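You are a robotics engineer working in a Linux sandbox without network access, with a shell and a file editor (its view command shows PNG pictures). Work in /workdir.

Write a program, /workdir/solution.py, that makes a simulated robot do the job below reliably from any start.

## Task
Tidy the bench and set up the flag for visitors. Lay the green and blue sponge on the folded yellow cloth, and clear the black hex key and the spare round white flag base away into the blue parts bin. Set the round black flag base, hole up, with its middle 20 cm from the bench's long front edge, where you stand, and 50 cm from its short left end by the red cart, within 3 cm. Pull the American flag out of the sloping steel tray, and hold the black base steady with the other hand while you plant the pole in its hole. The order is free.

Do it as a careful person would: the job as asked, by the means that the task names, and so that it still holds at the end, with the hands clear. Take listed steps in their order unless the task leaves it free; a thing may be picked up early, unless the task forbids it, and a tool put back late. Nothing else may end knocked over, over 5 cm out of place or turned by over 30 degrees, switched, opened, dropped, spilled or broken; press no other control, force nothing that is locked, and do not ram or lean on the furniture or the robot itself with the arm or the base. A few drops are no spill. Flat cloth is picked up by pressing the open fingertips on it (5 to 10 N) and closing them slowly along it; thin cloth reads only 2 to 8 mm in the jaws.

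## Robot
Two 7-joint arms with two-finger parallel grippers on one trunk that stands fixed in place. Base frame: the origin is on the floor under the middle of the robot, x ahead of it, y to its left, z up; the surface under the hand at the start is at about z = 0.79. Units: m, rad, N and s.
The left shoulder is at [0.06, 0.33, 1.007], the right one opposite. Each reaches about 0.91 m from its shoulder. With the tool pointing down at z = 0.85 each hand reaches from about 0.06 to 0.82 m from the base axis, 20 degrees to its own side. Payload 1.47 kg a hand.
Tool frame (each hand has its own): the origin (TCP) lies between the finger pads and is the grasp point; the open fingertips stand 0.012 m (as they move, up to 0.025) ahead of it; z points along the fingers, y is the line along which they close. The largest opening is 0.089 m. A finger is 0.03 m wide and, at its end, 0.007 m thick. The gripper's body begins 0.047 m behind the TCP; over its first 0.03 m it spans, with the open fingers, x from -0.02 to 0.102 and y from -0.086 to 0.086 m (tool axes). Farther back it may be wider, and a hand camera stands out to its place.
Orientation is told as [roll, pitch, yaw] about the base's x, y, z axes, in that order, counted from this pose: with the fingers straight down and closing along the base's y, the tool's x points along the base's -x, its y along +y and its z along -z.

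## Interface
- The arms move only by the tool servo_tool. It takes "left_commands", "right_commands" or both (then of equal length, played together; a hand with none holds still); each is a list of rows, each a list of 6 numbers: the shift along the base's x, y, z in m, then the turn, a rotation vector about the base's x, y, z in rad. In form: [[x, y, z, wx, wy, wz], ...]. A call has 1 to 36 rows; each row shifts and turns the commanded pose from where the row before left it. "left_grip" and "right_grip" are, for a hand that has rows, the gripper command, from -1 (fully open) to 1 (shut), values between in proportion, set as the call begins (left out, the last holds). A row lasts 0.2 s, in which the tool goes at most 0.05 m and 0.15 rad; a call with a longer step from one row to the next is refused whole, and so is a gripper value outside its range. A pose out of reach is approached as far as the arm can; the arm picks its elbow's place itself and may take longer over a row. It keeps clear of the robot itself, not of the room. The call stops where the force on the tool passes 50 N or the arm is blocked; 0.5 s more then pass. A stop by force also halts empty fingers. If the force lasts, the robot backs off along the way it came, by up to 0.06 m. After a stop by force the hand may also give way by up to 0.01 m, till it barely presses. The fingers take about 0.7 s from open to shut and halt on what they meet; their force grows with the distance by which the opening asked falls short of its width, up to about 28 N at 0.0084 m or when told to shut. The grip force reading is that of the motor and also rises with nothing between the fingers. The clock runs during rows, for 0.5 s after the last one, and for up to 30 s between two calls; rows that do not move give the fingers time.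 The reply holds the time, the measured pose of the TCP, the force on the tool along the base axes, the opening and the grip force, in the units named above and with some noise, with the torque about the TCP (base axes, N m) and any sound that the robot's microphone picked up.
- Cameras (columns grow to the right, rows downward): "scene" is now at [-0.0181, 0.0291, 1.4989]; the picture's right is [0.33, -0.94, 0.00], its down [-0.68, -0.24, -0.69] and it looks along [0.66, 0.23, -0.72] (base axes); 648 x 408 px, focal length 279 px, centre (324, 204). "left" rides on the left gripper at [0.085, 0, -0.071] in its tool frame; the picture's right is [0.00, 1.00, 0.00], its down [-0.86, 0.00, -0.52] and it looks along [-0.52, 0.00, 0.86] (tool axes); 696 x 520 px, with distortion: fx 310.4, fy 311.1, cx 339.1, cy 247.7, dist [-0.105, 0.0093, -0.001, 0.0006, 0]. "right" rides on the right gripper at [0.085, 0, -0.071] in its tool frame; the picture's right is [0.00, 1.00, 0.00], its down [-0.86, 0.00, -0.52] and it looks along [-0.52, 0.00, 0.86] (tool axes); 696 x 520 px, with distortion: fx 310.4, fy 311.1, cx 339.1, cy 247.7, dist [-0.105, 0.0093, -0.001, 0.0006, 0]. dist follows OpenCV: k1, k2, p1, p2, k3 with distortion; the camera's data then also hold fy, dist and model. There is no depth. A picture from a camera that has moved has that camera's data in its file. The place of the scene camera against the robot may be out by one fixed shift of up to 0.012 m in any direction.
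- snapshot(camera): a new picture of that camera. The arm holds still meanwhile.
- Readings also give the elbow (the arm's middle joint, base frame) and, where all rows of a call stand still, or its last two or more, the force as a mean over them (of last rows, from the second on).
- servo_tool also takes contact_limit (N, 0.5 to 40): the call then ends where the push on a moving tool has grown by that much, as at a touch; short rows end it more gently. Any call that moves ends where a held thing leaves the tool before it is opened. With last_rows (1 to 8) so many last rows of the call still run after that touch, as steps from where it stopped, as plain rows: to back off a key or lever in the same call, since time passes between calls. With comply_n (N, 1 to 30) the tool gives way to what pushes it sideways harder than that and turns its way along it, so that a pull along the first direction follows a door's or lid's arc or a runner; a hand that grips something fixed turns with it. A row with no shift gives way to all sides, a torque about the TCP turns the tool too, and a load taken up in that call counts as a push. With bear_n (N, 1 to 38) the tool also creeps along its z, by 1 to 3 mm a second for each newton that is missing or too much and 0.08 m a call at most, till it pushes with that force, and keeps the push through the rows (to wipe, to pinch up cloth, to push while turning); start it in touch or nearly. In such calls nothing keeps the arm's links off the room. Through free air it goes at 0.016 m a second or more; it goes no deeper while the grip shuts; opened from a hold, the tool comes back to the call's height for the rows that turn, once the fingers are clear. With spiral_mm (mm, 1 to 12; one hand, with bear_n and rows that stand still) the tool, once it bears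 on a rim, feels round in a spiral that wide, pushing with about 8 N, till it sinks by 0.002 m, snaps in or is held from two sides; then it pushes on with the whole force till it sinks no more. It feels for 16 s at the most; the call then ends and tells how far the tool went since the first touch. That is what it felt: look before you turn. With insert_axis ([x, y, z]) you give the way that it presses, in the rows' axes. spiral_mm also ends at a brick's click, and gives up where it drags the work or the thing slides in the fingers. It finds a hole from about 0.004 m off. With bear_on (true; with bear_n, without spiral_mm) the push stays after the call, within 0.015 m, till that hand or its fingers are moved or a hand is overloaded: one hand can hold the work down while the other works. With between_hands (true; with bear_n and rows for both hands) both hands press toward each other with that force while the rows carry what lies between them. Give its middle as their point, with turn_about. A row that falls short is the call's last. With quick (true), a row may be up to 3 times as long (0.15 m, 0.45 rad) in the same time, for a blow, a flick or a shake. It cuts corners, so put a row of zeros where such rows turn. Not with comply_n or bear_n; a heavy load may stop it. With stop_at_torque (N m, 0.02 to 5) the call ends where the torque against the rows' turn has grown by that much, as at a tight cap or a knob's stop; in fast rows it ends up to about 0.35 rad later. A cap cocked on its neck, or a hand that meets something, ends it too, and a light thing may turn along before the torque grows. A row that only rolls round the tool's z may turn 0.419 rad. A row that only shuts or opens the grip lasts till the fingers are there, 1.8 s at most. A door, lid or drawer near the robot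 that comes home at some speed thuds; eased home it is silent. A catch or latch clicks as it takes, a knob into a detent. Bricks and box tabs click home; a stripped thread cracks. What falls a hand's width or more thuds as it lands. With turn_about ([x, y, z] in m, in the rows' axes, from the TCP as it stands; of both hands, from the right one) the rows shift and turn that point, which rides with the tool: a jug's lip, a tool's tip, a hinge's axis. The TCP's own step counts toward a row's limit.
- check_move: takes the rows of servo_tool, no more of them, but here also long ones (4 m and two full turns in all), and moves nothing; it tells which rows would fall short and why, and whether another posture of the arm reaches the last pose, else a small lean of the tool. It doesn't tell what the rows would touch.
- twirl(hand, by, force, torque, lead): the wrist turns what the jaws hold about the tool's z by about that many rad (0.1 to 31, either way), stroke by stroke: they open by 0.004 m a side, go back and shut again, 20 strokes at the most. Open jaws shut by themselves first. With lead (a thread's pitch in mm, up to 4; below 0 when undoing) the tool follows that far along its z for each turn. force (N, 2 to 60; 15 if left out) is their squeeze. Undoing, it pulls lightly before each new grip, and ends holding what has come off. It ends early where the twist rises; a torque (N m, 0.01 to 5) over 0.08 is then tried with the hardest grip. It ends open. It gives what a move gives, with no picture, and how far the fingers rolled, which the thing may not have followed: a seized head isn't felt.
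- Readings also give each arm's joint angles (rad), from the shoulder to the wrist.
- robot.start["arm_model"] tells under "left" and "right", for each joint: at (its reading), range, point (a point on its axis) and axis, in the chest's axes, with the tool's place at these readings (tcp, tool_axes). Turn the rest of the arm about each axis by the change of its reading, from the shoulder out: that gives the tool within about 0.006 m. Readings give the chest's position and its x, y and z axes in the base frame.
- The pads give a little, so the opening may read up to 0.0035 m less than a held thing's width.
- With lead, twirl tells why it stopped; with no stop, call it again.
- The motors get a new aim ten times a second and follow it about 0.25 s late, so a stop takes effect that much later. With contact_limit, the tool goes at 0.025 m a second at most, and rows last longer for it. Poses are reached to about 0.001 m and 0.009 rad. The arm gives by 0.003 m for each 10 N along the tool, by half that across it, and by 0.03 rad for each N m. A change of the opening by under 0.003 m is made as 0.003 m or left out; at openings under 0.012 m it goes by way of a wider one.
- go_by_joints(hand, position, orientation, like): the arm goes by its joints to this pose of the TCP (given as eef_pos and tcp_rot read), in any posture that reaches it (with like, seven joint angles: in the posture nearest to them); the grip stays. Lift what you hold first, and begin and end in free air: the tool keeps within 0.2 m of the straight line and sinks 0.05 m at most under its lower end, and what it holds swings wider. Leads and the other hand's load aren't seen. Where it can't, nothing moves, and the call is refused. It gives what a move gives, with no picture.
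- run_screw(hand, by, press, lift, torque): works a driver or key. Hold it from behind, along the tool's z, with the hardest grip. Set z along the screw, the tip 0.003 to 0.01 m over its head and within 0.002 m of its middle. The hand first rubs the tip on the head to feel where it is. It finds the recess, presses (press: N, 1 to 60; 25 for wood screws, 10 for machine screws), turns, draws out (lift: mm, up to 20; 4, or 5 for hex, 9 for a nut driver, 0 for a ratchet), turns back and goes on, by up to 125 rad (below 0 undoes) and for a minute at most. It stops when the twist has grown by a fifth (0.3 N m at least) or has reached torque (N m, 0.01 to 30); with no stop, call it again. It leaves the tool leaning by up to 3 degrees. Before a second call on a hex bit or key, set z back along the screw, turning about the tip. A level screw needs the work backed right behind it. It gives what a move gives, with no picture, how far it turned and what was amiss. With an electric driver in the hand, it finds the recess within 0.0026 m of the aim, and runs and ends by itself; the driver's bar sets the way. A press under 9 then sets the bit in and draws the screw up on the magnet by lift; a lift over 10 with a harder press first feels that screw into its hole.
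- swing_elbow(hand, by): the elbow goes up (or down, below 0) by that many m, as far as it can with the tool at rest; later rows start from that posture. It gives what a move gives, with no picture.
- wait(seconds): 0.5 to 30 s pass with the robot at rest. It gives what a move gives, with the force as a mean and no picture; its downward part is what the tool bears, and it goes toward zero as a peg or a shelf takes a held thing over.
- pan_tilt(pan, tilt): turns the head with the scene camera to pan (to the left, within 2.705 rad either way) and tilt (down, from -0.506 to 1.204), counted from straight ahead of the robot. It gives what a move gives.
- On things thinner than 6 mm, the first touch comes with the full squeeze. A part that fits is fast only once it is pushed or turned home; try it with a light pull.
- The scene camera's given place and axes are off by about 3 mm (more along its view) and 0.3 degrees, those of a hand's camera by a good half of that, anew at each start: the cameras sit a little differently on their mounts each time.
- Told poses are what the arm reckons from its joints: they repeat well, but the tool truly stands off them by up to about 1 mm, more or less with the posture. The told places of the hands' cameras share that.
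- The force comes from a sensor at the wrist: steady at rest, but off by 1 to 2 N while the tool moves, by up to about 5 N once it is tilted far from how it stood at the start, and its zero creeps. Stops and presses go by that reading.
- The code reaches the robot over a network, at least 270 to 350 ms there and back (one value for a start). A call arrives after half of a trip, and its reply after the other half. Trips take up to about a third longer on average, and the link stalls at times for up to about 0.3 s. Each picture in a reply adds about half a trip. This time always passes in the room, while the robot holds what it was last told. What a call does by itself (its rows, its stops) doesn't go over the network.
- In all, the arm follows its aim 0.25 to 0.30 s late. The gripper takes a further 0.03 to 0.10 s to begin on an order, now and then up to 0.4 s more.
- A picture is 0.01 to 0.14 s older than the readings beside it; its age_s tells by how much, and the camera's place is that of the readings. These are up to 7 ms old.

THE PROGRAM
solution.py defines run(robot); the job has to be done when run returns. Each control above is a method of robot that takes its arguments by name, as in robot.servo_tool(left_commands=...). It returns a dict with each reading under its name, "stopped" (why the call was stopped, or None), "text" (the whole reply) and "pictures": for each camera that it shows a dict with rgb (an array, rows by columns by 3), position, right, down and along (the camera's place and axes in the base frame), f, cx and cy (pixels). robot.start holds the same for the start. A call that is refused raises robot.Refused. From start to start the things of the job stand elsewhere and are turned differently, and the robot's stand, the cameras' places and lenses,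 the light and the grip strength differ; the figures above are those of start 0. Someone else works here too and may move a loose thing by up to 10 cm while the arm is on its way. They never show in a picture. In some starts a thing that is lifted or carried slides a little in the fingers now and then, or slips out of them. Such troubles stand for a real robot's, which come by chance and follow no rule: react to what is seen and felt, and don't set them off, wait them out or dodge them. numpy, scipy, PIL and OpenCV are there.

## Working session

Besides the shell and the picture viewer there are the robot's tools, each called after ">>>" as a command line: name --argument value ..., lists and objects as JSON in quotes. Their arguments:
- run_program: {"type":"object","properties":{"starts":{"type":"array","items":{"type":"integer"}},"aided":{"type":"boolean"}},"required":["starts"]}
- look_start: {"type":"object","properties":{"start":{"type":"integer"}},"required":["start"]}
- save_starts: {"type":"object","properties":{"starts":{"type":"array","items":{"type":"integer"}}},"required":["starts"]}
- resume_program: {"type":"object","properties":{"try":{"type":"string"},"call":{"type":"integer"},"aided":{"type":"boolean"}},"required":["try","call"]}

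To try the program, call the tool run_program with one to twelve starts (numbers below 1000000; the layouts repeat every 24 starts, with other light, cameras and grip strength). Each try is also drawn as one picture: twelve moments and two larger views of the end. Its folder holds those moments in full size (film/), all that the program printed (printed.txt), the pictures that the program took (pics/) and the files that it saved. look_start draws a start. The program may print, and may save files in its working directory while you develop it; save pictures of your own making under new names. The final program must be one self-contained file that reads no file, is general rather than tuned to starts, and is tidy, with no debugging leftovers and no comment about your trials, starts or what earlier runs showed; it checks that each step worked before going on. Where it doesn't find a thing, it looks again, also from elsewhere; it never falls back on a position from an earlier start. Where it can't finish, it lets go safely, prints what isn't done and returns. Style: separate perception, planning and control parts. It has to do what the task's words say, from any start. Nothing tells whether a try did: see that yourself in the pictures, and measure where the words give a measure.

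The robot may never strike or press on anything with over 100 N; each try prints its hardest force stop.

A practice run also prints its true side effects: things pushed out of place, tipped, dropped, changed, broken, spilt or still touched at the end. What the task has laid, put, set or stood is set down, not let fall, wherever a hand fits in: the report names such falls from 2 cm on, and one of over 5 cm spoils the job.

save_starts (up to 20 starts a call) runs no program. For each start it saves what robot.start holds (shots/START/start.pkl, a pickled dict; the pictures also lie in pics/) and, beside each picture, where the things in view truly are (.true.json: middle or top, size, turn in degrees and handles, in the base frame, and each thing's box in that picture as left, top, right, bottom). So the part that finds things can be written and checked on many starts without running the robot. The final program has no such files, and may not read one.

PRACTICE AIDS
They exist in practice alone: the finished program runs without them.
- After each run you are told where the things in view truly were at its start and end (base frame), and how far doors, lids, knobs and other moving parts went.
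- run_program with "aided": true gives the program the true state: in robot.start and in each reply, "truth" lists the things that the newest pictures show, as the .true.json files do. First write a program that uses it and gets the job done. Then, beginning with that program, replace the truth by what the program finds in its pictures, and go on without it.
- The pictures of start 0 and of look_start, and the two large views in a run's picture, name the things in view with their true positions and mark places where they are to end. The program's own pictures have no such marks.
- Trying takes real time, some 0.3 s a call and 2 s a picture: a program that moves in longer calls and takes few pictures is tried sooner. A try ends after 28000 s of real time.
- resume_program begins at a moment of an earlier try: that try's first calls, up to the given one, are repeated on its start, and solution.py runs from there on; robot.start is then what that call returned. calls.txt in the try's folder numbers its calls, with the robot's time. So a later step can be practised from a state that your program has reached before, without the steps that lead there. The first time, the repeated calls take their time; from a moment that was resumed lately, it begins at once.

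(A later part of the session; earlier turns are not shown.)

```bash
cd /workdir; sed -n 1,420p src/p2_perception.py
```

```text
# ======================================================================================
# Perception
# ======================================================================================

class View:
    """One picture with its camera, and which of its pixels nothing is known to hide."""
    COARSE = 4

    def __init__(self, picture, spheres=(), solids=(), gains=1.0):
        rgb = np.float32(picture["rgb"] * gains)
        self.rgb = np.minimum(np.where(picture["rgb"] > 250, rgb.max(-1, keepdims=True), rgb), 255)
        self.position = np.asarray(picture["position"], float)
        u, _, vt = np.linalg.svd(np.array([picture[k] for k in ("right", "down", "along")], float))
        self.axes = u @ vt
        self.focal = np.array([picture["f"], picture.get("fy", picture["f"])], float)
        self.centre = np.array([picture["cx"], picture["cy"]], float) - 0.5
        self.dist = np.array(picture.get("dist", np.zeros(5)), float)
        rows, cols = (np.arange(n // self.COARSE) * self.COARSE + 1.5 for n in self.rgb.shape[:2])
        self.coarse_rays = self.rays(np.stack(np.meshgrid(cols, rows), -1))
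        self.clear = np.ones(self.coarse_rays.shape[:2], bool)
        self.hide(spheres, solids)
        self.tone, self.glare = None, None

    def distort(self, xy):
        k1, k2, p1, p2, k3 = self.dist
        x, y = xy[..., 0], xy[..., 1]
        r2 = x * x + y * y
        gain = 1 + r2 * (k1 + r2 * (k2 + r2 * k3))
        return np.stack([x * gain + 2 * p1 * x * y + p2 * (r2 + 2 * x * x),
                         y * gain + p1 * (r2 + 2 * y * y) + 2 * p2 * x * y], -1)

    def rays(self, pixels):
        seen = (np.asarray(pixels, float) - self.centre) / self.focal
        xy = seen.copy()
        for _ in range(15):
            xy += seen - self.distort(xy)
        return unit(np.concatenate([xy, np.ones_like(xy[..., :1])], -1) @ self.axes)

    def project(self, points):
        local = (np.asarray(points, float) - self.position) @ self.axes.T
        xy = np.clip(local[..., :2] / np.maximum(local[..., 2:], 1e-3), -3, 3)
        pixels = self.distort(xy) * self.focal + self.centre
        return np.where(local[..., 2:] > 1e-3, pixels, -1e3)

    def cast(self, points, z):
        """Where the lines of sight through these points meet the level z."""
        sight = np.asarray(points, float) - self.position
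        return self.position + sight * (z - self.position[2]) / np.minimum(sight[..., 2:], -1e-4)

    def hide(self, spheres=(), solids=()):
        for sphere in spheres:
            to = sphere[:3] - self.position
            if to @ to > sphere[3] ** 2:
                self.clear &= self.coarse_rays @ to < np.sqrt(to @ to - sphere[3] ** 2)
        for planes in solids:
            rate = self.coarse_rays @ planes[:, :3].T + 1e-9
            hit = -(planes[:, :3] @ self.position + planes[:, 3]) / rate
            enter = np.where(rate < 0, hit, 0).max(-1)
            self.clear &= enter > np.where(rate > 0, hit, np.inf).min(-1)

    def behind(self, solids):
        """A copy in which these solids, too, hide what lies behind them."""
        other = copy.copy(self)
        other.clear = self.clear.copy()
        other.hide(solids=solids)
        return other

    def coarse(self, layers):
        return cv2.resize(layers, self.clear.shape[::-1], interpolation=cv2.INTER_AREA)

    def shows(self, on_bench):
        """Which coarse pixels have a clear line of sight to the bench."""
        return self.clear & on_bench(self.cast(self.position + self.coarse_rays, BENCH_Z))

    def gains(self, on_bench):
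        """The gains that undo the camera's colour cast: they give the bench's commonest colour its true value."""
        colours = self.coarse(self.rgb)[self.shows(on_bench)] + 1
        if len(colours) < 50:
            return 1.0
        colours = (colours / colours[:, 1:2])[::1 + len(colours) // 500]
        alike = np.abs(colours[:, None] / colours - 1).max(2) < 0.03
        return BENCH_COLOUR / np.median(colours[alike[np.argmax(alike.sum(1))]], axis=0)

    def balance(self, on_bench):
        """Sets tone: log brightness, redness and blueness of each pixel against the bench;
        and glare: the brightness from which on a pixel is washed out."""
        tone = np.log(self.rgb + 8)
        tone = np.stack([tone.mean(-1), tone[..., 0] - tone[..., 1], tone[..., 2] - tone[..., 1]], -1)
        small = self.coarse(tone)
        grey = (self.clear & (np.abs(small[..., 1] - 0.02) < 0.16) & (np.abs(small[..., 2] + 0.08) < 0.2)
                & (small[..., 0] < np.log(185)))
        top = grey & self.shows(on_bench)
        chosen = top if top.sum() > 150 else grey
        neutral = np.median(small[chosen], axis=0) if chosen.any() else np.float32((4.6, 0.04, -0.12))
        self.tone, self.glare = tone - neutral, np.log(230) - neutral[0]
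        return self

    def sample(self, points):
        """Tone at a sheet (rows, columns, 3) of points, and which of them are in sight."""
        pixels = self.project(points).astype(np.float32)
        tone = cv2.remap(self.tone, pixels, None, cv2.INTER_LINEAR, borderMode=cv2.BORDER_REPLICATE)
        clear = cv2.remap(self.clear.astype(np.uint8), (pixels - 1.5) / self.COARSE, None, cv2.INTER_NEAREST)
        return tone, clear > 0

    def sees(self, points):
        return float(self.sample(np.reshape(points, (1, -1, 3)))[1].mean())


class Sheet:
    """A picture laid onto a plane, whose two axes run along the rows and the columns."""

    def __init__(self, view, corner, axes, size, step):
        self.view, self.corner, self.axes, self.step = view, corner, np.array(axes, float), step
        rows, cols = (np.arange(0, length, step) for length in size)
        self.points = corner + rows[:, None, None] * self.axes[0] + cols[None, :, None] * self.axes[1]
        tone, self.clear = view.sample(self.points)
        self.light, self.red, self.blue = (np.ascontiguousarray(tone[..., i]) for i in range(3))
        self.tint = cv2.blur(self.blue - self.red, (3, 3))

    @classmethod
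    def level(cls, view, area, z, step):
        """The level z over an area, without the parts that are seen too flatly."""
        sheet = cls(view, np.r_[area[0][:2], z], np.eye(3)[:2], area[1][:2] - area[0][:2], step)
        sheet.clear &= unit(view.position - sheet.points)[..., 2] > 0.3
        return sheet

    @classmethod
    def facing(cls, view, middle, along, size, step):
        """A plane through a point that holds the direction `along` and faces the camera."""
        axes = np.array([unit(along), unit(np.cross(along, middle - view.position))])
        return cls(view, middle - np.array(size) / 2 @ axes, axes, size, step)

    def cells(self, points):
        """Row and column in which points appear."""
        normal = np.cross(*self.axes)
        depth = (self.corner - self.view.position) @ normal
        sight = np.asarray(points, float) - self.view.position
        hits = self.view.position + sight / np.maximum(sight @ normal / depth, 0.05)[..., None]
        return (hits - self.corner) @ self.axes.T / self.step

    def read(self, layer, points):
        """Interpolated values of a layer of a level sheet, at any array of x and y."""
        cells = ((points - self.corner[:2]) / self.step).astype(np.float32)
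        flat = cells.reshape(-1, 2)[:, ::-1]
        padded = np.pad(flat, ((0, -len(flat) % 1024), (0, 0))).reshape(-1, 1024, 2)
        values = cv2.remap(layer.astype(np.float32), padded, None, cv2.INTER_LINEAR, borderValue=np.nan)
        return values.ravel()[:len(flat)].reshape(cells.shape[:-1])

    def outline(self, parts):
        """Mask of what the convex parts cover."""
        mask = np.zeros(self.clear.shape, np.uint8)
        for part in parts:
            cells = np.clip(self.cells(part)[:, ::-1], -3000, 3000)
            cv2.fillConvexPoly(mask, cv2.convexHull(np.round(cells * 16).astype(np.int32)), 1, shift=4)
        return mask > 0

    def blobs(self, mask, least_area):
        """Middles of the patches of a mask, the largest first."""
        mask = cv2.morphologyEx(mask.astype(np.uint8), cv2.MORPH_OPEN, square(3))
        _, _, stats, middles = cv2.connectedComponentsWithStats(mask)
        order = 1 + np.argsort(-stats[1:, cv2.CC_STAT_AREA])
        return [self.corner + middles[i][::-1] * self.step @ self.axes for i in order
                if stats[i, cv2.CC_STAT_AREA] * self.step ** 2 >= least_area]

    def over(self, bench, margin=0.0):
        """Which cells have the bench's top behind them."""
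        return on_top(bench, self.view.cast(self.points, BENCH_Z), margin)


def around(point, reach):
    return np.asarray(point[:2]) - reach, np.asarray(point[:2]) + reach


def widen(area, by):
    return area[0] - by, area[1] + by


def within(area, points):
    return np.all((points[..., :2] >= area[0]) & (points[..., :2] <= area[1]), -1)


def ramp(values, low, high):
    return np.clip((values - low) / (high - low), 0, 1)


def square(side):
    return np.ones((side, side), np.uint8)


def narrow_peaks(layer, width):
    """How far a layer rises over its surroundings, in features of less than this many cells across."""
    return cv2.morphologyEx(layer, cv2.MORPH_TOPHAT, cv2.getStructuringElement(cv2.MORPH_ELLIPSE, (width, width)))


def mean_seen(values, least):
    """Mean along the last axis of the values that aren't nan, filled up with zeros to the least count."""
    return np.nansum(values, -1) / np.maximum(np.isfinite(values).sum(-1), least)


def climb(score, start, steps, halvings, moves=25):
    """Pattern search for the highest score."""
    best, steps = np.array(start, float), np.array(steps, float)
    top = score(best)
    for _ in range(halvings + 1):
        for _ in range(moves):
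            tries = best + np.vstack([np.diag(steps), -np.diag(steps)])
            scores = [score(t) for t in tries]
            if max(scores) <= top:
                break
            best, top = tries[int(np.argmax(scores))], max(scores)
        steps /= 2
    return best, top


def on_top(bench, points, margin=0.0):
    local = bench.to_local(points)
    return ((local[..., 0] > margin) & (local[..., 0] < BENCH_DEPTH - margin)
            & (local[..., 1] < -margin) & (local[..., 1] > margin - BENCH_LENGTH))


def in_front(points):
    """Where the bench's top is, however the robot stands at it."""
    return (np.abs(points[..., 0] - 0.56) < 0.14) & (np.abs(points[..., 1]) < 0.4)


def work_area(bench):
    corners = bench.to_base(box((-0.07, 0.74), (0.07, -1.0), (0,)))
    return corners.min(0)[:2], corners.max(0)[:2]


def find_bench(views):
    """The bench's front left corner and its turn, from where its grey top gives way to floor."""
    sheets = [Sheet.level(view, np.array([(0.0, -0.7), (1.0, 1.15)]), BENCH_Z, 0.002) for view in views]
    rims = []
    for sheet in sheets:
        red, blue = (cv2.blur(layer, (3, 3)) for layer in (sheet.red, sheet.blue))
        top = (np.abs(red) < 0.09) & (np.abs(blue) < 0.12) & (np.abs(sheet.light) < 0.6) & sheet.clear
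        rims.append((sheet, top, ((blue > 0.2) | (red > 0.3)) & sheet.clear))

    def edge_points(outward):
        shift = tuple(int(n) for n in -np.array(outward))
        found = []
        for sheet, top, beyond in rims:
            inside = np.all([np.roll(top, [-k * n for n in shift], (0, 1)) for k in (4, 8, 14, 22)], 0)
            outside = np.all([np.roll(beyond, [k * n for n in shift], (0, 1)) for k in (1, 3, 5)], 0)
            found.append(sheet.points[inside & outside & ~beyond][:, :2])
        return np.vstack(found)

    def strongest_line(points, angles):
        bins = np.arange(-1.5, 1.5, 0.002)
        votes = [np.convolve(np.histogram(points @ heading(a)[:2], bins)[0], np.ones(5), "same") for a in angles]
        i, j = np.unravel_index(np.argmax(votes), np.shape(votes))
        offsets = points @ heading(angles[i])[:2]
        near = np.abs(offsets - bins[j]) < 0.008
        return angles[i], offsets[near]

    yaw, front = strongest_line(edge_points((-1, 0)), np.radians(np.arange(-20, 20.1, 0.25)))
    _, left = strongest_line(edge_points((0, 1)), [yaw + np.pi / 2])
    if len(front) < 100 or len(left) < 50:
        return None
    corner = (np.median(front) + 0.002) * heading(yaw) + (np.median(left) - 0.002) * heading(yaw + np.pi / 2)
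    return Place(corner + UP * BENCH_Z, yaw)


def is_yellow(sheet):
    washed_out = (sheet.blue < -0.08) & (sheet.light > sheet.view.glare - 0.2)
    strong = (sheet.blue < -0.6) | (sheet.blue < -0.2) & (sheet.light > 0.15)
    return (strong | washed_out) & (sheet.red < -0.25 * sheet.blue - 0.03) & (sheet.red > -0.3)


def is_wood(sheet):
    return (sheet.blue < -0.14) & (sheet.red > -0.1 * sheet.blue) & (sheet.red < 0.55) & (sheet.light > -0.35)


def is_slate(sheet):
    return (cv2.blur(sheet.blue - 0.3 * sheet.light, (3, 3)) > 0.1) & (sheet.blue < 0.3) & (sheet.red > -0.15)


def is_red(sheet):
    return (sheet.red > 0.45) & (sheet.blue > -0.3)


def is_green(sheet):
    return (sheet.red < -0.17) & (sheet.blue < 0.08)


def is_blue(sheet):
    return (sheet.blue > 0.25) & (sheet.red < -0.12)


def is_sponge(sheet):
    return is_green(sheet) | (sheet.red < -0.2)


def plain_votes(colour):
    return lambda sheet, bench: colour(sheet) * 2.0 - 1


def cloth_votes(sheet, bench):
    return np.where(is_yellow(sheet), 1.0, is_sponge(sheet) * sheet.over(bench) - 1.0)


def bin_votes(sheet, bench):
    carpet = ~sheet.over(bench, 0.004) & is_blue(sheet) & (sheet.blue < 0.56)
    return np.where(carpet | (sheet.light > 0.55), 0.0, is_blue(sheet) * 2.0 - 1)


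def sponge_votes(sheet, bench):
    carpet = ~sheet.over(bench, 0.004) & is_blue(sheet)
    return np.where(carpet, 0.0, is_sponge(sheet) * 2.0 - 1)


@dataclass
class ColouredFinder:
    """Finds a thing by laying its outline on votes: 1 for it, -1 against it, 0 unknown."""
    colour: object
    votes: object
    shapes: dict
    least_area: float
    yaws: object
    least_quality: float
    least_rating: float = 0.6

    def fit(self, view, bench, start, yaws, step):
        """The best place near `start`; its quality is the agreement, given with the share in sight."""
        parts = self.shapes[start.form]
        corners = np.vstack(parts)
        middle = start.point + UP * corners[:, 2].max() / 2
        size = 2 * np.linalg.norm(corners, axis=1).max() + 0.1
        sheet = Sheet.facing(view, middle, np.cross(middle - view.position, view.axes[0]), (size, size), 0.0015)
        votes = self.votes(sheet, bench) * sheet.clear

        def place_at(state):
            return replace(start, point=np.r_[state[:2], start.point[2]], yaw=state[2])

        def mask(state):
            return sheet.outline([place_at(state).to_base(part) for part in parts])

        def score(state):
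            return float(votes[mask(state)].sum())

        states = sorted(((*start.point[:2], yaw) for yaw in yaws), key=score, reverse=True)
        fits = [climb(score, state, (step, step, 12 * step), 3, 25 if len(yaws) > 1 else 1) for state in states[:4]]
        state = max(fits, key=lambda fit: fit[1])[0]
        inside = mask(state)
        rim = (cv2.dilate(inside.astype(np.uint8), square(13)) > 0) & ~inside
        agree, against = (votes[inside] > 0).sum(), (votes[inside] < 0).sum() + (votes[rim] > 0).sum()
        in_sight = (votes[inside] != 0).mean() if inside.any() else 0.0
        return replace(place_at(state), quality=agree / max(agree + against, 1)), in_sight

    def find(self, view, bench, area, z):
        height = np.vstack(next(iter(self.shapes.values())))[:, 2].max()
        sheet = Sheet.level(view, area, z + height / 2, 0.003)
        best = None
        for seed in sheet.blobs(self.colour(sheet) & sheet.clear & sheet.over(bench), self.least_area)[:3]:
            for rank, form in enumerate(self.shapes):
                place, in_sight = self.fit(view, bench, Place(np.r_[seed[:2], z], form=form),
                                           bench.yaw + np.array(self.yaws), 0.008)
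                place.quality *= min(1.0, 1.3 * in_sight) - 0.05 * bool(rank)
                if best is None or place.quality > best.quality:
                    best = place
                if place.quality > 0.85:
                    break
        return best

    def rate(self, view, bench, place):
        fitted, in_sight = self.fit(view, bench, place, [place.yaw], 0.003)
        return fitted.quality if in_sight > 0.15 else None


@dataclass
class DiscFinder:
    """Finds a flag base as a circle along which `strength` is greater inside than outside."""
    strength: object
    contrast: float
    least_quality: float
    least_rating: float = 0.33

    def rings(self, sheet, layer, centres, offsets):
        """The layer, in units of the least contrast, along circles that lie so far outside the rim."""
        circle = ring(1, 0, 32)[:, :2]
        return [sheet.read(layer, centres[..., None, :] + (DISC_RADIUS + r) * circle) / self.contrast for r in offsets]

    def search(self, view, bench, area, z, least_seen):
        step = 0.001 if np.ptp(area, axis=0).max() < 0.4 else 0.0015
        sheet = Sheet.level(view, widen(area, 0.05), z + DISC_THICK / 2, step)
        layer = np.where(sheet.clear, cv2.blur(self.strength(sheet), (3, 3)), np.nan)

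        def score(centres):
            *inside, near, far = self.rings(sheet, layer, centres, (-0.0035, -0.0015, 0.0005, 0.005, 0.011))
            shading = 1.3 * np.fmax(near - far, 0)
            return mean_seen(np.clip(np.max(inside, 0) - near - shading, -1, 1), least_seen)

        def sharpness(centre):
            inside, outside = self.rings(sheet, layer, centre, (-0.0018, 0.0018))
            return np.nansum(np.clip(inside - outside, -1, 2))

        filled = cv2.blur(np.nan_to_num(np.minimum(layer, 2 * self.contrast)), (int(0.05 / step),) * 2)
        likely = (filled > 0.2 * self.contrast) & within(area, sheet.points) & on_top(bench, sheet.points)
        centres = sheet.points[::2, ::2][likely[::2, ::2]][:, :2]
        if not len(centres):
            return None
        centre, _ = climb(sharpness, centres[np.argmax(score(centres))], (0.002, 0.002), 3, 4)
        return Place(np.r_[centre, z], 0.0, float(score(centre)))

    def find(self, view, bench, area, z):
        return self.search(view, bench, area, z, 24)

    def rate(self, view, bench, place):
        if view.sees(place.to_base(ring(DISC_RADIUS, DISC_THICK))) < 0.3:
            return None
        found = self.search(view, bench, around(place.point, 0.007), place.point[2], 8)
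        return found.quality if found else 0.0


def darkness(sheet):
    colourful = (np.abs(sheet.red) > 0.2) | (np.abs(sheet.blue - 0.05) > 0.27)
    return np.where(colourful, -0.1, 2.5 * sheet.blue - sheet.light)
```

```bash
cd /workdir; sed -n 420,760p src/p2_perception.py
```

```text
def whiteness(sheet):
    return sheet.light - 1.5 * (np.abs(sheet.blue - 0.07) + np.abs(sheet.red))


class KeyFinder:
    """Finds the hex key as a dark L, by stations that stand out from both their sides: ten on the long arm
    and three on the short one; four more, beyond its ends, must not. Its place is the middle of the long arm,
    with yaw toward the bend; its form is 1, or -1 if it lies mirrored."""
    least_quality, least_rating = 0.8, 0.5

    def __init__(self):
        half = KEY_LONG / 2
        stations = np.array([(a, 0) for a in np.linspace(0.004 - half, half - 0.012, 10)]
                            + [(half, b) for b in (0.012, 0.020, KEY_SHORT - 0.005)]
                            + [(-half - 0.01, 0), (half + 0.012, 0), (half, KEY_SHORT + 0.01), (half, -0.011)])
        across = 0.007 * np.array([(0, 1)] * 10 + [(1, 0)] * 3 + [(0, 1)] * 2 + [(1, 0)] * 2)
        self.probes = np.stack([stations, stations + across, stations - across])

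    def layer(self, view, area, z):
        """A sheet, and a layer of it in which the key is a ridge."""
        sheet = Sheet.level(view, widen(area, 0.07), z + KEY_THICK / 2, 0.001)
        colour = np.maximum(np.abs(sheet.red) - 0.15, 0) + np.maximum(-sheet.blue - 0.12, 0)
        return sheet, cv2.blur(1.5 * np.clip(sheet.blue, -0.15, 0.15) - sheet.light - 2 * colour, (3, 3))

    def ridges(self, sheet, layer, centres, yaw, form):
        """How far each station stands out from both its sides; nan where it is hidden."""
        points = centres[..., None, None, :] + (self.probes * (1, form)) @ turn(UP * yaw)[:2, :2].T
        middle, left, right = np.moveaxis(sheet.read(layer, points), -2, 0)
        tints = sheet.read(sheet.tint, points[..., 1:, :, :])
        unlike = 0.5 * np.abs(left - right) + np.maximum(np.ptp(tints, axis=-2) - 0.08, 0)
        return middle - np.maximum(left, right) - unlike

    def score(self, sheet, layer, centres, yaw, form, full=0.15):
        r = np.clip(self.ridges(sheet, layer, centres, yaw, form) / full, -0.5, 1)
        return (0.6 * mean_seen(r[..., :10], 7) + 0.4 * mean_seen(r[..., 10:13], 2.5)
                - 0.4 * mean_seen(np.maximum(r[..., 13:], 0), 4))

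    def find(self, view, bench, area, z):
        sheet, layer = self.layer(view, area, z)
        thin = narrow_peaks(layer, 13)
        crest = (thin > 0.12) & (thin >= cv2.dilate(thin, square(3)) * 0.97)
        layer = np.where(sheet.clear, layer, np.nan)
        centres = sheet.points[crest & sheet.clear & within(area, sheet.points) & on_top(bench, sheet.points, 0.005)]
        if not len(centres):
            return None
        centres = centres[np.unique(np.round(centres / 0.002), axis=0, return_index=True)[1], :2]
        centres = centres[np.argsort(-sheet.read(thin, centres))[:2500]]
        leads = []
        for yaw, form in itertools.product(np.radians(np.arange(0, 360, 4)), (1, -1)):
            scores = self.score(sheet, layer, centres, yaw, form)
            leads.append((scores.max(), *centres[np.argmax(scores)], yaw, form))
        found = []
        for _, x, y, yaw, form in sorted(leads, reverse=True)[:5]:
            state, _ = climb(lambda s, f=form: self.score(sheet, layer, s[:2], s[2], f, 0.6),
                             (x, y, yaw), (0.002, 0.002, 0.03), 2)
            quality = float(self.score(sheet, layer, state[:2], state[2], form))
            found.append(Place(np.r_[state[:2], z], state[2], quality, form))
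        return max(found, key=lambda place: place.quality)

    def rate(self, view, bench, place):
        sheet, layer = self.layer(view, around(place.point, 0.0), place.point[2])
        centres = place.to_base(box((0,), np.linspace(-0.006, 0.006, 13), (0,)))[:, :2]
        ridges = np.vstack([self.ridges(sheet, np.where(sheet.clear, layer, np.nan), centres, place.yaw + slant,
                                        place.form)[:, :10] for slant in (-0.05, 0, 0.05)])
        if np.isfinite(ridges).sum(1).max() < 3:
            return None
        return float(mean_seen(np.clip(ridges / 0.1, -0.5, 1), 3).max())


def plane_through(a, b, c):
    normal = unit(np.cross(b - a, c - a))
    return np.r_[normal, -normal @ a]


def nearest_in(planes, point):
    """The point nearest to the given one that lies in all these planes."""
    planes = np.array(planes)
    return point - np.linalg.pinv(planes[:, :3], 0.05) @ (planes[:, :3] @ point + planes[:, 3])


def pole_in(planes, guess):
    """The pole nearest to the guess that lies in all these planes."""
    tip, upper = (nearest_in(planes, guess.at(distance)) for distance in (0.0, POLE_GRIP))
    return replace(guess, tip=tip, axis=unit(upper - tip))


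def sideways_slope(layer):
    return cv2.Sobel(cv2.GaussianBlur(layer, (0, 0), 0.8, sigmaY=1.5), cv2.CV_32F, 1, 0) / 8


def rod_strength(sheet):
    """How much each cell looks like the middle of a beige rod that runs down the sheet."""
    edges = np.hypot(sideways_slope(sheet.light), 2 * sideways_slope(sheet.blue))
    half = int(round(POLE_RADIUS / sheet.step))
    light, red, blue = (cv2.blur(layer, (half + 2, 7)) for layer in (sheet.light, sheet.red, sheet.blue))
    beige = np.maximum(ramp(-blue, -0.05, 0.12), 0.7 * ramp(light - sheet.view.glare, -0.08, 0.02))
    beige *= ramp(0.25 - np.abs(red - 0.06), 0, 0.1) * ramp(blue, -0.7, -0.5)
    both = np.sqrt(np.roll(edges, half, 1) * np.roll(edges, -half, 1))
    return (beige * both / (both + 0.04)).astype(np.float32)


def sight_pole(view, guess, span, reach, lean):
    """The plane in which a camera sees the bare pole, or None. It is sought over a span of its
    length, within a reach to each side of the guess and within a lean against it."""
    sheet = Sheet.facing(view, guess.at(np.mean(span)), guess.axis, (span[1] - span[0], 2 * reach), 0.0005)
    strength = np.where(sheet.clear, rod_strength(sheet) - 0.15, 0).astype(np.float32)
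    rows = np.arange(len(strength), dtype=np.float32)[:, None]
    from_middle = rows - rows.mean()

    def along(layer, columns, slope):
        cells = np.broadcast_arrays(np.float32(columns + slope * from_middle), rows)
        return cv2.remap(layer, np.dstack(cells), None, cv2.INTER_CUBIC)

    slopes = np.arange(-lean, lean, 2 / len(rows))
    sums = np.array([along(strength, np.arange(strength.shape[1]), slope).sum(0) for slope in slopes])
    best, column = np.unravel_index(np.argmax(sums), sums.shape)
    (column, slope), total = climb(lambda line: along(strength, *line).sum(), (column, slopes[best]),
                                   (0.5, 1 / len(rows)), 3)
    seen = along(sheet.clear.astype(np.float32), column, slope).sum()
    dev_log("pole line", "rival", round(float(np.delete(sums, np.arange(max(int(column) - 16, 0), min(int(column) + 16, sums.shape[1])), 1).max(initial=0)) * sheet.step, 4), round(total * sheet.step, 4), round(total / max(seen, 1), 2), "seen", round(seen * sheet.step, 3), "off", round(column * sheet.step - reach, 4), "slope", round(slope, 3))  #DEV
    if total * sheet.step < 0.008 or total < 0.2 * seen:
        return None
    ends = [sheet.corner + np.array([rows.mean() + s, column + slope * s]) * sheet.step @ sheet.axes for s in (-50, 50)]
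    return plane_through(view.position, *ends)


def with_tip(view, pole):
    """The pole with its end where the camera sees it end, or None if that isn't in sight."""
    sheet = Sheet.facing(view, pole.tip, pole.axis, (0.11, 0.02), 0.0005)
    strength = rod_strength(sheet)[:, 18:23].max(1)
    full = np.percentile(strength, 80)
    row = np.argmin(np.cumsum((strength - 0.55 * full) * sheet.clear[:, 20]))
    dev_log("tip", round(float(full), 2), round((row + 1) * sheet.step - 0.055, 4), "".join(str(int(min(s, 0.99) * 10)) if c else "." for s, c in zip(strength[::3], sheet.clear[::3, 20])))  #DEV
    if full < 0.2 or not 6 < row < len(strength) - 20 or not sheet.clear[row - 6:row + 12, 20].all():
        return None
    sight = abs(unit(view.position - pole.tip) @ pole.axis)
    near_rim = POLE_RADIUS * sight / np.sqrt(1 - sight ** 2)
    return replace(pole, tip=pole.at((row + 1) * sheet.step - 0.055 + near_rim))


def find_swung_pole(view, before, point, axes):
    """The pole in a hand at this pose, however it has swung and slid between the pads; None if it isn't seen."""
    pads, pinched = np.r_[axes[:, 1], -axes[:, 1] @ point], point + 0.011 * axes[:, 2]
    for angle in sorted(np.arange(-2, 9) * 0.3, key=abs):
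        guess = replace(before, tip=before.tip - pinched).out_of(pinched, turn(axes[:, 1] * angle))
        plane = sight_pole(view, guess, (0.0, 0.07), 0.025, 0.2)
        if plane is not None and abs(plane[:3] @ pinched + plane[3]) < 0.03:
            pole = with_tip(view, pole_in([pads, plane], guess))
            if pole:
                return pole
    return None


def sight_base(view, place, reach):
    """The upright plane through the camera, within a reach of the place, that mirrors a flag base's edges best."""
    sheet = Sheet.facing(view, place.point + UP * 0.015, UP, (0.17, 0.13), 0.0004)
    near = sheet.outline(parts_of("black", place, 0.003 + reach)[:1]) & sheet.clear
    smooth = cv2.GaussianBlur(sheet.light, (0, 0), 0.8, sigmaY=1.5)
    edges = (cv2.Sobel(smooth, cv2.CV_32F, 1, 0) + 1j * cv2.Sobel(smooth, cv2.CV_32F, 0, 1)) * near
    rows, columns = np.nonzero(near)
    weights = np.abs(np.cos(np.angle(edges[rows, columns])))

    def likeness(span):
        pairs = -edges[rows, columns] * edges[rows, (span - columns) % near.shape[1]]
        return np.sum(weights * np.sqrt(np.abs(pairs)) * np.maximum(np.cos(np.angle(pairs)), 0) ** 4)

    spans = near.shape[1] - 1 + np.arange(-int(2 * reach / sheet.step), int(2 * reach / sheet.step) + 1)
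    scores = np.array([likeness(span) for span in spans])
    best = 1 + np.argmax(scores[1:-1])
    before, peak, after = scores[best - 1:best + 2]
    span = spans[best] + np.clip(0.5 * (after - before) / (2 * peak - before - after + 1e-9), -1, 1)
    middle = sheet.corner + span / 2 * sheet.step * sheet.axes[1]
    dev_log("base line", round(span / 2 * sheet.step - 0.065, 4), "peak", round(peak / (np.median(scores) + 1e-9), 2))  #DEV
    return plane_through(view.position, middle, middle + UP)


class FlagSight:
    """What a view shows of the fallen flag: its stripes, its gold top, and thin pale lines near them."""

    def __init__(self, view, bench):
        sheet = self.sheet = Sheet.level(view, widen(work_area(bench), 0.15), BENCH_Z + 0.03, 0.0015)
        changes = cv2.morphologyEx((is_red(sheet) & sheet.clear).astype(np.uint8), cv2.MORPH_GRADIENT, square(3))
        striped = cv2.blur((changes & (sheet.light > 0)).astype(np.float32), (21, 21))
        self.stripes = next(iter(sheet.blobs((striped > 0.2) & sheet.over(bench, -0.15), 0.0006)), None)
        weakest_colour = sheet.light - (sheet.red + sheet.blue) / 3 + np.minimum(np.minimum(sheet.red, sheet.blue), 0)
        bench_edge = sheet.over(bench, -0.008) & ~sheet.over(bench, 0.008)
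        pale = narrow_peaks(weakest_colour, 11) * ((striped < 0.12) & (np.abs(sheet.red) < 0.25) & ~bench_edge)
        gold = narrow_peaks(ramp(-sheet.blue, 0.4, 0.7) * (np.abs(sheet.red - 0.31) < 0.28), 17)
        self.marks = [np.where(sheet.clear, mark, np.nan) for mark in (
            ramp(pale, 0.1, 0.35), cv2.dilate(gold, square(4)), cv2.dilate(ramp(striped, 0.15, 0.25), square(31)))]
        crests = (pale > 0.2) & (pale > 0.8 * cv2.dilate(pale, square(3))) & sheet.clear
        self.lines = [] if self.stripes is None else self.planes_along(
            crests & within(around(self.stripes, 0.3), sheet.points))

    def planes_along(self, crests):
        """The planes through the camera that hold the longest straight runs of these cells."""
        sheet, planes = self.sheet, []
        runs = cv2.HoughLinesP(crests.astype(np.uint8), 1, np.pi / 360, 20, minLineLength=25, maxLineGap=12)
        ends = [] if runs is None else sheet.corner + runs.reshape(-1, 2, 2)[..., ::-1] * sheet.step @ sheet.axes
        cells = sheet.points[crests]
        for a, b in sorted(ends, key=lambda pair: -np.linalg.norm(pair[0] - pair[1])):
            if all(np.abs(np.array([a, b]) @ plane[:3] + plane[3]).max() > 0.004 for plane in planes):
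                offsets, along = cells - (a + b) / 2, unit(b - a)
                near = cells[(np.abs(offsets @ np.cross(UP, along)) < 0.004)
                             & (np.abs(offsets @ along) < np.linalg.norm(b - a) / 2 + 0.01)]
                middle = near.mean(0)
                along = np.linalg.svd(near - middle, full_matrices=False)[2][0]
                planes.append(plane_through(sheet.view.position, middle, middle + along))
        return planes[:20]

    def rate(self, line, stations):
        """How well the flag fits, with its stations begun at each point of a line that is spaced like them."""
        spots = self.sheet.view.cast(line, self.sheet.corner[2])[:, :2]
        pale, gold, striped = (sliding_window_view(self.sheet.read(mark, spots), len(stations)) for mark in self.marks)
        bare = mean_seen(pale[:, (stations > 0) & (stations < POLE_BARE)], 30)
        beyond = mean_seen(pale[:, stations < -0.003], 4)
        top = mean_seen(gold[:, stations > POLE_LENGTH - 0.021], 4)
        cloth = mean_seen(striped[:, (stations > POLE_BARE) & (stations < POLE_BARE + 0.05)], 8)
        return (bare + 0.5 * top - 0.4 * beyond) * (0.4 + 0.6 * cloth)


def find_stripes(sights):
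    """Where the lines of sight to the stripes meet."""
    return nearest_in([plane_through(sight.sheet.view.position, sight.stripes, sight.stripes + aside)
                       for sight in sights for aside in np.eye(3)[:2]], sights[0].stripes)


def find_fallen_flag(sights):
    """The pole, at any slope, that fits two or more sights best; None unless it fits them well."""
    stripes, stations = find_stripes(sights), np.arange(-0.021, POLE_LENGTH, 0.003)
    best, pole = 0.0, None
    for one, two in itertools.combinations(sights, 2):
        for a, b, sign in itertools.product(one.lines, two.lines, (1, -1)):
            middle, axis = nearest_in([a, b], stripes), sign * unit(np.cross(a[:3], b[:3]) + 1e-9)
            if abs(a[:3] @ b[:3]) > 0.95 or np.linalg.norm(middle - stripes) > 0.14 or axis[2] < -0.45:
                continue
            line = middle + np.arange(-0.36, 0.22, 0.003)[:, None] * axis
            scores = sum(sight.rate(line, stations) for sight in sights)
            tips = line[:len(scores)] - stations[0] * axis
            lowest = tips[:, 2] + min(axis[2] * POLE_LENGTH, 0) - BENCH_Z
            scores *= (lowest > -0.012) & (lowest < 0.06)
            if scores.max() > best:
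                aside = unit(np.cross(UP, axis))
                best, pole = scores.max(), Pole(tips[np.argmax(scores)], axis,
                                                aside if aside @ (stripes - middle) > 0 else -aside)
    dev_log("fallen fit", len(sights), round(float(best), 2), [len(s.lines) for s in sights]); pole and dev_pole("fallen", pole)  #DEV
    return pole if best > 1.9 + 0.2 * len(sights) else None


SPONGE_FORMS = (SPONGE, (SPONGE[0], SPONGE[2], SPONGE[1]), (SPONGE[1], SPONGE[2], SPONGE[0]))
FINDERS = {
    "bin": ColouredFinder(is_blue, bin_votes, {None: BIN_WALLS + [block((0.14, 0.09, 0.005))]},
                          0.004, np.arange(24) * np.pi / 12, 0.72),
    "cloth": ColouredFinder(is_yellow, cloth_votes, {None: PARTS["cloth"]}, 0.003, np.arange(6) * np.pi / 12, 0.65),
    "block": ColouredFinder(is_wood, plain_votes(is_wood), {None: PARTS["block"][:1]}, 0.002, (-0.2, 0, 0.2), 0.45),
    "scale": ColouredFinder(is_slate, plain_votes(is_slate), {None: PARTS["scale"]}, 0.012, (-0.15, 0, 0.15), 0.68),
    "sponge": ColouredFinder(is_sponge, sponge_votes, {form: [block(form)] for form in SPONGE_FORMS},
                             0.0012, np.arange(12) * np.pi / 12, 0.8),
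    "white": DiscFinder(whiteness, 0.4, 0.7),
    "black": DiscFinder(darkness, 0.14, 0.6),
    "key": KeyFinder()}


def best_of(places):
    return max(filter(None, places), key=lambda place: place.quality, default=None)


class Scene:
    """What is known of the bench and of the things on it."""

    def __init__(self, bench):
        self.bench = bench
        self.places = {}
        self.flag_solids = [bench.to_base(OVER_TRAY)]
        self.tray = [half_spaces(bench.to_base(part)) for part in TRAY]
        self.surrounds = [half_spaces(bench.to_base(part)) for part in SURROUNDS]
        self.trunk = [half_spaces(part) for part in TRUNK]

    def goal(self):
        return self.bench.to_base((*GOAL_ON_BENCH, 0))

    def upright_in_tray(self):
        """A pole that stands square on the tray's upper end: where to begin looking for the flag."""
        return Pole(np.array(TRAY_TOP_CORNER), unit(TRAY_NORMAL), np.array(TRAY_FLY)).out_of(
            self.bench.point, turn(UP * self.bench.yaw))

    def lies_on(self, support, point, margin=0.0):
        if support not in self.places:
            return False
        size = {"cloth": CLOTH, "bin": BIN}[support]
        return bool(np.all(np.abs(self.places[support].to_local(point)[:2]) < np.array(size[:2]) / 2 - margin))

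    def is_home(self, name, neatly=False):
        """Whether a thing lies where the job wants it."""
        point = self.places[name].point
        if HOMES[name] is None:
            return np.linalg.norm((point - self.goal())[:2]) < 0.018
        return self.lies_on(HOMES[name], point, 0.03 + 0.012 * neatly if name == "sponge" else 0.005)

    def things(self, without=(), margin=0.0):
        return [half_spaces(part) for name, place in self.places.items() if name not in without
                for part in parts_of(name, place, margin)]

    def solids(self, without=()):
        flag = [] if "flag" in without else [half_spaces(part) for part in self.flag_solids]
        return self.tray + self.surrounds + self.trunk * ("trunk" not in without) + self.things(without) + flag

    def masked(self, name, view):
        """The view without the other things, which could hide this one or be taken for it."""
        harmless = (name, "cloth", "key") + ("bin",) * (name == "white")
        return view.behind(self.surrounds + self.things(harmless, 0.005))

    def find_in(self, name, view, area):
        """A sighting in one view; where that falls on the cloth or the bin, one at that height."""
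        finder, view = FINDERS[name], self.masked(name, view)
        place = finder.find(view, self.bench, area, BENCH_Z)
        for support, heights in SUPPORTS.items() if place and name in HOMES else ():
            points = [view.cast(place.point, BENCH_Z + height) for height in heights]
            if self.lies_on(support, points[0]):
                return best_of(finder.find(view, self.bench, around(point, 0.05), point[2]) for point in points)
        return place

    def find(self, name, views, area=None):
        """The best sighting of a thing in these views, or None."""
        place = best_of(self.find_in(name, view, work_area(self.bench) if area is None else area) for view in views)
        return place if place and place.quality >= FINDERS[name].least_quality else None

    def is_gone(self, name, view):
        """Whether the view shows that a thing is no longer where it was."""
        rating = FINDERS[name].rate(self.masked(name, view), self.bench, self.places[name])
        dev_log("rate", name, rating)  #DEV
        return rating is not None and rating < FINDERS[name].least_rating
```

```bash
cd /workdir; sed -n 1,330p src/p3_planning.py
```

```text
# ======================================================================================
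# Planning
# ======================================================================================

FULL_STRETCH, FULL_FOLD = 0.722, 2.92
DRAG = 0.07


class Arm:
    """Kinematics of one arm, for many postures at once."""

    def __init__(self, start, side):
        model = start["arm_model"][side]
        chest, axes = np.array(start["chest position"]), np.array(start["chest axes"])
        self.side = side
        self.rest = np.array(model["at"])
        self.low, self.high = np.array(model["range"]).T
        self.points = np.array(model["point"]) @ axes + chest
        self.axes = unit(np.array(model["axis"]) @ axes)
        self.cross = np.cross(np.eye(3), self.axes[:, None, :])
        self.tcp = np.array(model["tcp"]) @ axes + chest
        self.tool = Rotation.from_matrix((np.array(model["tool_axes"]) @ axes).T).as_matrix()
        self.shoulder, upper, elbow, wrist = self.points[1:5]
        forearm = self.axes[4] * np.sign(self.axes[4] @ (elbow - wrist))
        flange = self.tcp + self.tool[:, 2] * ((wrist - self.tcp) @ self.tool[:, 2])
        hull = [(1, (self.shoulder + upper) / 2, 0.115), (2, upper, 0.08), (2, elbow, 0.115)]
        hull += [(3, wrist + forearm * d, r) for d, r in
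                 ((0.30, 0.10), (0.24, 0.07), (0.18, 0.06), (0.12, 0.065), (0.06, 0.08))]
        hull += [(4, wrist, 0.088), (5, (wrist + flange) / 2 + self.tool[:, 2] * 0.02, 0.062),
                 (5, flange, 0.055), (5, flange + self.tool[:, 2] * 0.04, 0.047)]
        self.hull_links, self.hull_points, self.hull_radii = (np.array(part) for part in zip(*hull))

    def links(self, q):
        rotation, shift = np.tile(np.eye(3), (len(q), 1, 1)), np.zeros((len(q), 3))
        rotations, shifts = [], []
        for i, k in enumerate(self.cross):
            angle = (q[:, i] - self.rest[i])[:, None, None]
            joint = np.eye(3) + np.sin(angle) * k + (1 - np.cos(angle)) * (k @ k)
            shift = shift + np.einsum("nij,nj->ni", rotation, self.points[i] - joint @ self.points[i])
            rotation = rotation @ joint
            rotations.append(rotation)
            shifts.append(shift)
        return np.stack(rotations, 1), np.stack(shifts, 1)

    def pose(self, q):
        rotations, shifts = self.links(np.atleast_2d(q))
        return rotations[:, 6] @ self.tcp + shifts[:, 6], rotations[:, 6] @ self.tool

    def jacobian(self, q):
        rotations, shifts = self.links(q)
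        point = rotations[:, 6] @ self.tcp + shifts[:, 6]
        axes = np.einsum("nkij,kj->nki", rotations, self.axes)
        pivots = np.einsum("nkij,kj->nki", rotations, self.points) + shifts
        columns = np.concatenate([np.cross(axes, point[:, None] - pivots), axes], 2)
        return point, rotations[:, 6] @ self.tool, columns.transpose(0, 2, 1)

    def spheres(self, q):
        rotations, shifts = self.links(np.atleast_2d(q))
        centres = np.einsum("nkij,kj->nki", rotations[:, self.hull_links], self.hull_points)
        centres += shifts[:, self.hull_links]
        return np.concatenate([centres, np.broadcast_to(self.hull_radii[:, None], (*centres.shape[:2], 1))], 2)

    def solve(self, points, axes, seeds, steps=12, free_roll=False):
        """Postures near the seeds that reach the poses, and which of them do."""
        q = np.array(seeds, float)
        for _ in range(steps):
            point, rotation, jacobian = self.jacobian(q)
            error = np.c_[points - point, turn_between(rotation, axes)]
            damped = jacobian @ jacobian.transpose(0, 2, 1) + 2e-4 * np.eye(6)
            change = np.einsum("nji,nj->ni", jacobian, np.linalg.solve(damped, error[..., None])[..., 0])
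            q += change * np.minimum(1, 0.35 / (np.abs(change).max(1, keepdims=True) + 1e-9))
            q[:, :6] = np.clip(q[:, :6], self.low[:6], self.high[:6])
        if free_roll:
            q[:, 6] = wrap(q[:, 6])
        inside = (np.minimum(q - self.low, self.high - q).min(1) > 0.06) & (q[:, 3] < FULL_FOLD)
        return q, inside & (np.linalg.norm(error, axis=1) < 0.001)

    def seeds(self, points, axes, swivel):
        """Elbow-up postures that point toward the poses, the elbow swung aside by swivel."""
        to = points - self.shoulder
        q = np.tile([0.0, 0.2, -swivel, 1.5, 0.0, 1.1, 0.0], (len(points), 1))
        q[:, 0] = np.arctan2(to[:, 1], to[:, 0]) * self.axes[0, 2] + 0.7 * swivel
        _, rotation, jacobian = self.jacobian(q)
        tilt = np.array([align(a, b) for a, b in zip(rotation[:, :, 2], axes[:, :, 2])])
        roll = np.einsum("ni,ni->n", turn_between(tilt @ rotation, axes),
                         np.einsum("nij,nj->ni", tilt, jacobian[:, 3:, 6]))
        q[:, 6] = roll
        return q

    def stretch(self, points, axes):
        """How far from the shoulder the wrist would be at these poses."""
        return np.linalg.norm(points - 0.247 * axes[..., 2] - self.shoulder, axis=-1)

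    def strain(self, q):
        """Cost of postures near a joint's end, near a singularity or with the elbow swung far."""
        room = np.minimum(q - self.low, self.high - q)
        agility = np.linalg.svd(self.jacobian(q)[2], compute_uv=False)[:, -1]
        return (4 * np.maximum(0.35 - room, 0).sum(1) + 30 * np.maximum(0.07 - agility, 0)
                + 0.15 * np.abs(q[:, 2]) + 0.04 * np.abs(q[:, 4]) + 0.02 * np.abs(q[:, 6]))


class Room:
    """Obstacles: convex solids, as their half spaces, and spheres."""

    def __init__(self, solids, spheres):
        most = max(len(planes) for planes in solids)
        self.planes = np.array([np.resize(planes, (most, 4)) for planes in solids], np.float32)
        self.spheres = np.reshape(spheres, (-1, 4)).astype(np.float32)

    def gaps(self, spheres):
        """For each set of spheres, the least gap to any obstacle."""
        gaps = []
        for chunk in np.array_split(spheres.astype(np.float32), 1 + len(spheres) // 100):
            centres = chunk[..., :3].reshape(-1, 3)
            heights = centres @ self.planes[..., :3].reshape(-1, 3).T + self.planes[..., 3].ravel()
            nearest = heights.reshape(len(centres), len(self.planes), -1).max(2).min(1)
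            if len(self.spheres):
                squares = ((centres ** 2).sum(1)[:, None] + (self.spheres[:, :3] ** 2).sum(1)
                           - 2 * centres @ self.spheres[:, :3].T)
                nearest = np.minimum(nearest, (np.sqrt(np.abs(squares)) - self.spheres[:, 3]).min(1))
            gaps.append((nearest.reshape(chunk.shape[:2]) - chunk[..., 3]).min(1))
        return np.concatenate(gaps)

    def blocks(self, eyes, target):
        """Which lines of sight to the target an obstacle cuts."""
        along = np.linspace(0.1, 0.9, 25)[None, :, None]
        line = eyes[:, None] + along * (target - eyes[:, None])
        return self.gaps(np.concatenate([line, np.full((*line.shape[:2], 1), 0.004)], 2)) < 0


@dataclass
class Hand:
    """How a hand is set: its opening, and the spheres of what it holds in the tool's frame."""
    opening: float
    load: np.ndarray = field(default_factory=lambda: np.zeros((0, 4)))

    def spheres(self, points, axes):
        """The palm's spheres, the fingers' and the load's, at many poses."""
        def placed(local):
            centres = np.einsum("nij,kj->nki", axes, local[:, :3]) + points[:, None]
            return np.concatenate([centres, np.broadcast_to(local[:, 3:], (*centres.shape[:2], 1))], 2)
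        return placed(palm_spheres(self.opening)), placed(np.vstack([finger_spheres(self.opening), self.load]))

    def gaps(self, room, points, axes, working=False):
        """Least gap at each pose. At work, the fingers and the load may be down on the bench."""
        palm, ends = self.spheres(points, axes)
        everything = np.concatenate([palm, ends], 1)
        low = palm if working else everything
        return np.minimum(room.gaps(everything), (low[..., 2] - low[..., 3]).min(1) - BENCH_Z)


def whole_arm(arm, hand, joints, point, axes):
    """The spheres of an arm with its hand and load."""
    palm, ends = hand.spheres(point[None], axes[None])
    return np.vstack([arm.spheres(joints)[0], palm[0], ends[0]])


@dataclass
class Stance:
    """A working pose of a hand, the way back from it, and the posture at the end of that way."""
    point: np.ndarray
    axes: np.ndarray
    back: np.ndarray
    cost: float = 0.0
    target: object = None
    working_joints: np.ndarray = None
    joints: np.ndarray = None

    def is_like(self, other):
        return np.abs(self.axes - other.axes).max() < 0.12 and np.abs(self.point - other.point).max() < 0.012


def crowding(gaps, wanted):
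    return 3 * (np.maximum(wanted - gaps, 0) / wanted) ** 2


def settle(arm, hand, room, options, thorough=False, near=None, keep=90):
    """The options that the arm can take without touching anything, the best first.
    With a posture `near`, those count as better that the joints reach from there by a short way."""
    if not options:
        return []
    points, axes, backs, costs = (np.array([getattr(o, k) for o in options]) for k in ("point", "axes", "back", "cost"))
    gaps = np.min([hand.gaps(room, points + t * backs, axes, True) for t in (0, 0.15, 0.3, 0.5, 0.75)], 0)
    gaps = np.minimum(gaps, hand.gaps(room, points + backs, axes) - 0.005)
    stretch = arm.stretch(points, axes)
    costs = costs + crowding(gaps, 0.02)
    usable = np.flatnonzero((gaps > 0.001) & (stretch < FULL_STRETCH))
    usable = usable[np.argsort((costs + 25 * np.maximum(stretch - 0.68, 0))[usable])]
    stances = []
    for first in range(0, min(len(usable), 4 * keep), keep):
        batch = usable[first:first + keep]
        seeds = [arm.seeds(points[batch], axes[batch], swivel) for swivel in (0.0, 0.7, -0.7, 1.4)]
        if near is not None:
            seeds += [np.tile(near + twist * np.array([0, 0, 0, 0, 1, 0, -1]), (len(batch), 1)) for twist in (0, -1, 1)]
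        index = np.tile(batch, len(seeds))
        working, good = arm.solve(points[index], axes[index], np.vstack(seeds), 25, free_roll=True)
        index, working = index[good], working[good]
        if not len(index):
            continue
        middle, good = arm.solve(points[index] + backs[index] / 2, axes[index], working, 8)
        above, also = arm.solve(points[index] + backs[index], axes[index], middle, 8)
        link_gaps = np.min([room.gaps(arm.spheres(q)[:, 1:]) for q in (working, middle, above)], 0)
        total = costs[index] + np.maximum(arm.strain(working), arm.strain(above)) + crowding(link_gaps, 0.03)
        if near is not None:
            total += 0.7 * np.abs(above - near).max(1)
        for k in np.flatnonzero(good & also & (link_gaps > 0)):
            stances.append(replace(options[index[k]], cost=total[k], working_joints=working[k], joints=above[k]))
        if stances and not thorough and min(s.cost for s in stances) < costs[batch].max() + 0.5:
            break
    return sorted(stances, key=lambda stance: stance.cost)


def distinct(stances):
    """The first of each group of stances that are much alike."""
    kept = []
    for stance in stances:
        if not any(stance.is_like(other) for other in kept):
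            kept.append(stance)
    return kept


def parking_joints(arm):
    """A posture in which the hand waits high up, out to its own side."""
    outward = np.sign(arm.shoulder[1])
    points = np.array([arm.shoulder + (0.27, 0.24 * outward, 0.15)])
    axes = tool_axes(np.pi + 0.7 * outward)[None]
    return arm.solve(points, axes, arm.seeds(points, axes, 0.0), 30, free_roll=True)[0][0]


def posture_gaps(arm, hand, room, q):
    links = arm.spheres(q)[:, 1:]
    link_gaps = np.minimum(room.gaps(links), (links[..., 2] - links[..., 3]).min(1) - BENCH_Z)
    return np.minimum(link_gaps + 0.01, hand.gaps(room, *arm.pose(q)))


def find_path(arm, hand, room, start, goal, passed):
    """Postures from start to goal between which the joints may run straight; None if there are none.
    Postures that the arm has passed may serve again."""

    def free(a, b, gap_a, gap_b, margin):
        count = 3 + int(np.abs(b - a).max() / 0.025)
        q = np.linspace(a, b, count)
        points = arm.pose(q)[0]
        run = np.r_[0, np.cumsum(np.linalg.norm(np.diff(points, axis=0), axis=1))]
        wanted = np.minimum(margin, np.minimum(gap_a - 0.003 + 0.1 * run, gap_b - 0.003 + 0.1 * run[::-1]))
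        return bool(np.all(posture_gaps(arm, hand, room, q) >= wanted))

    def waypoints(scatter):
        blends = np.linspace(start, goal, 5)
        if scatter:
            blends = np.repeat(blends, 3, 0) + np.random.default_rng(0).normal(0, scatter, (15, 7))
        points, axes = arm.pose(blends)
        inward = unit((arm.shoulder - points) * (1, 1, 0))
        shifts = list(itertools.product((0.0, 0.07, 0.16, 0.3), (0.0, 0.1, 0.22)))
        targets = np.vstack([points + UP * rise + inward * pull for rise, pull in shifts])
        q, good = arm.solve(targets, np.tile(axes, (len(shifts), 1, 1)), np.tile(blends, (len(shifts), 1)), 20)
        return q[good]

    def search(nodes, margin):
        nodes = np.vstack([start, goal, nodes])
        gaps = posture_gaps(arm, hand, room, nodes)
        usable = [i for i in range(1, len(nodes)) if i == 1 or gaps[i] > margin]
        weights = np.array([1, 1, 0.5, 0.8, 0.3, 0.4, 0.2])
        spans = np.linalg.norm((nodes[:, None] - nodes[None]) * weights, axis=2) + 0.3
        queue = [(spans[0, i] + spans[i, 1] * (i != 1), spans[0, i], i, (0,)) for i in usable]
        heapq.heapify(queue)
        reached = {0}
        for _ in range(600):
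            while queue and queue[0][2] in reached:
                heapq.heappop(queue)
            if not queue:
                break
            _, length, i, trail = heapq.heappop(queue)
            if not free(nodes[trail[-1]], nodes[i], gaps[trail[-1]], gaps[i], margin):
                continue
            if i == 1:
                return [nodes[k] for k in trail + (1,)]
            reached.add(i)
            for k in usable:
                if k not in reached:
                    cost = length + spans[i, k]
                    heapq.heappush(queue, (cost + spans[k, 1] * (k != 1), cost, k, trail + (i,)))
        return None

    if free(start, goal, *posture_gaps(arm, hand, room, np.array([start, goal])), 0.035):
        return [start, goal]
    for scatter, margin in ((0, 0.035), (0, 0.02), (0.35, 0.015)):
        path = search(np.vstack([waypoints(scatter), *passed]), margin)
        if path:
            return path
    return None


def split_path(arm, path):
    """The same path in hops along which the tool keeps near a straight line."""
    hops = []
    for a, b in zip(path, path[1:]):
        points = arm.pose(np.linspace(a, b, 15))[0]
        stray = np.linalg.norm(points - np.linspace(points[0], points[-1], 15), axis=1).max()
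        if stray > 0.12 or points[:, 2].min() < points[[0, -1], 2].min() - 0.03:
            hops += split_path(arm, [a, (a + b) / 2, b])
        else:
            hops.append(b)
    return hops


def cheapest_way(costs, first, is_last):
    """The cheapest chain of neighbouring cells through a grid of costs; None if there is none."""
    open_cells = {cell: cost for cell, cost in np.ndenumerate(costs) if np.isfinite(cost) and cell != first}
    queue = [(0.0, (first,))]
    while queue:
        total, trail = heapq.heappop(queue)
        if len(trail) > 1 and is_last(trail[-1]):
            return trail[1:]
        for cell in itertools.product(*((i - 1, i, i + 1) for i in trail[-1])):
            if cell in open_cells:
                length = sum(a != b for a, b in zip(cell, trail[-1])) ** 0.5
                heapq.heappush(queue, (total + open_cells.pop(cell) + length, trail + (cell,)))
    return None


def low_route(arm, hand, room, bench, start, setting, floor):
    """Points and axes that take a load from the start to over a setting, round or over what stands between,
    close above the bench and away from its edges. At the height `floor` the load would rest on the bench."""
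    (point, axes), cell, middle = start, 0.015, 7
    run, spin = (setting.point - point) * (1, 1, 0), turn_between(axes, setting.axes)
    shares = np.linspace(0, 1, 2 + int(max(np.linalg.norm(run) / cell, np.linalg.norm(spin) / 0.1)))
    asides, rises = np.arange(-middle, middle + 1) * cell, np.arange(2, 10) * cell
    points = (np.r_[point[:2], floor] + shares[:, None, None, None] * run
              + asides[:, None, None] * np.cross(UP, unit(run + 1e-9)) + rises[:, None] * UP)
```

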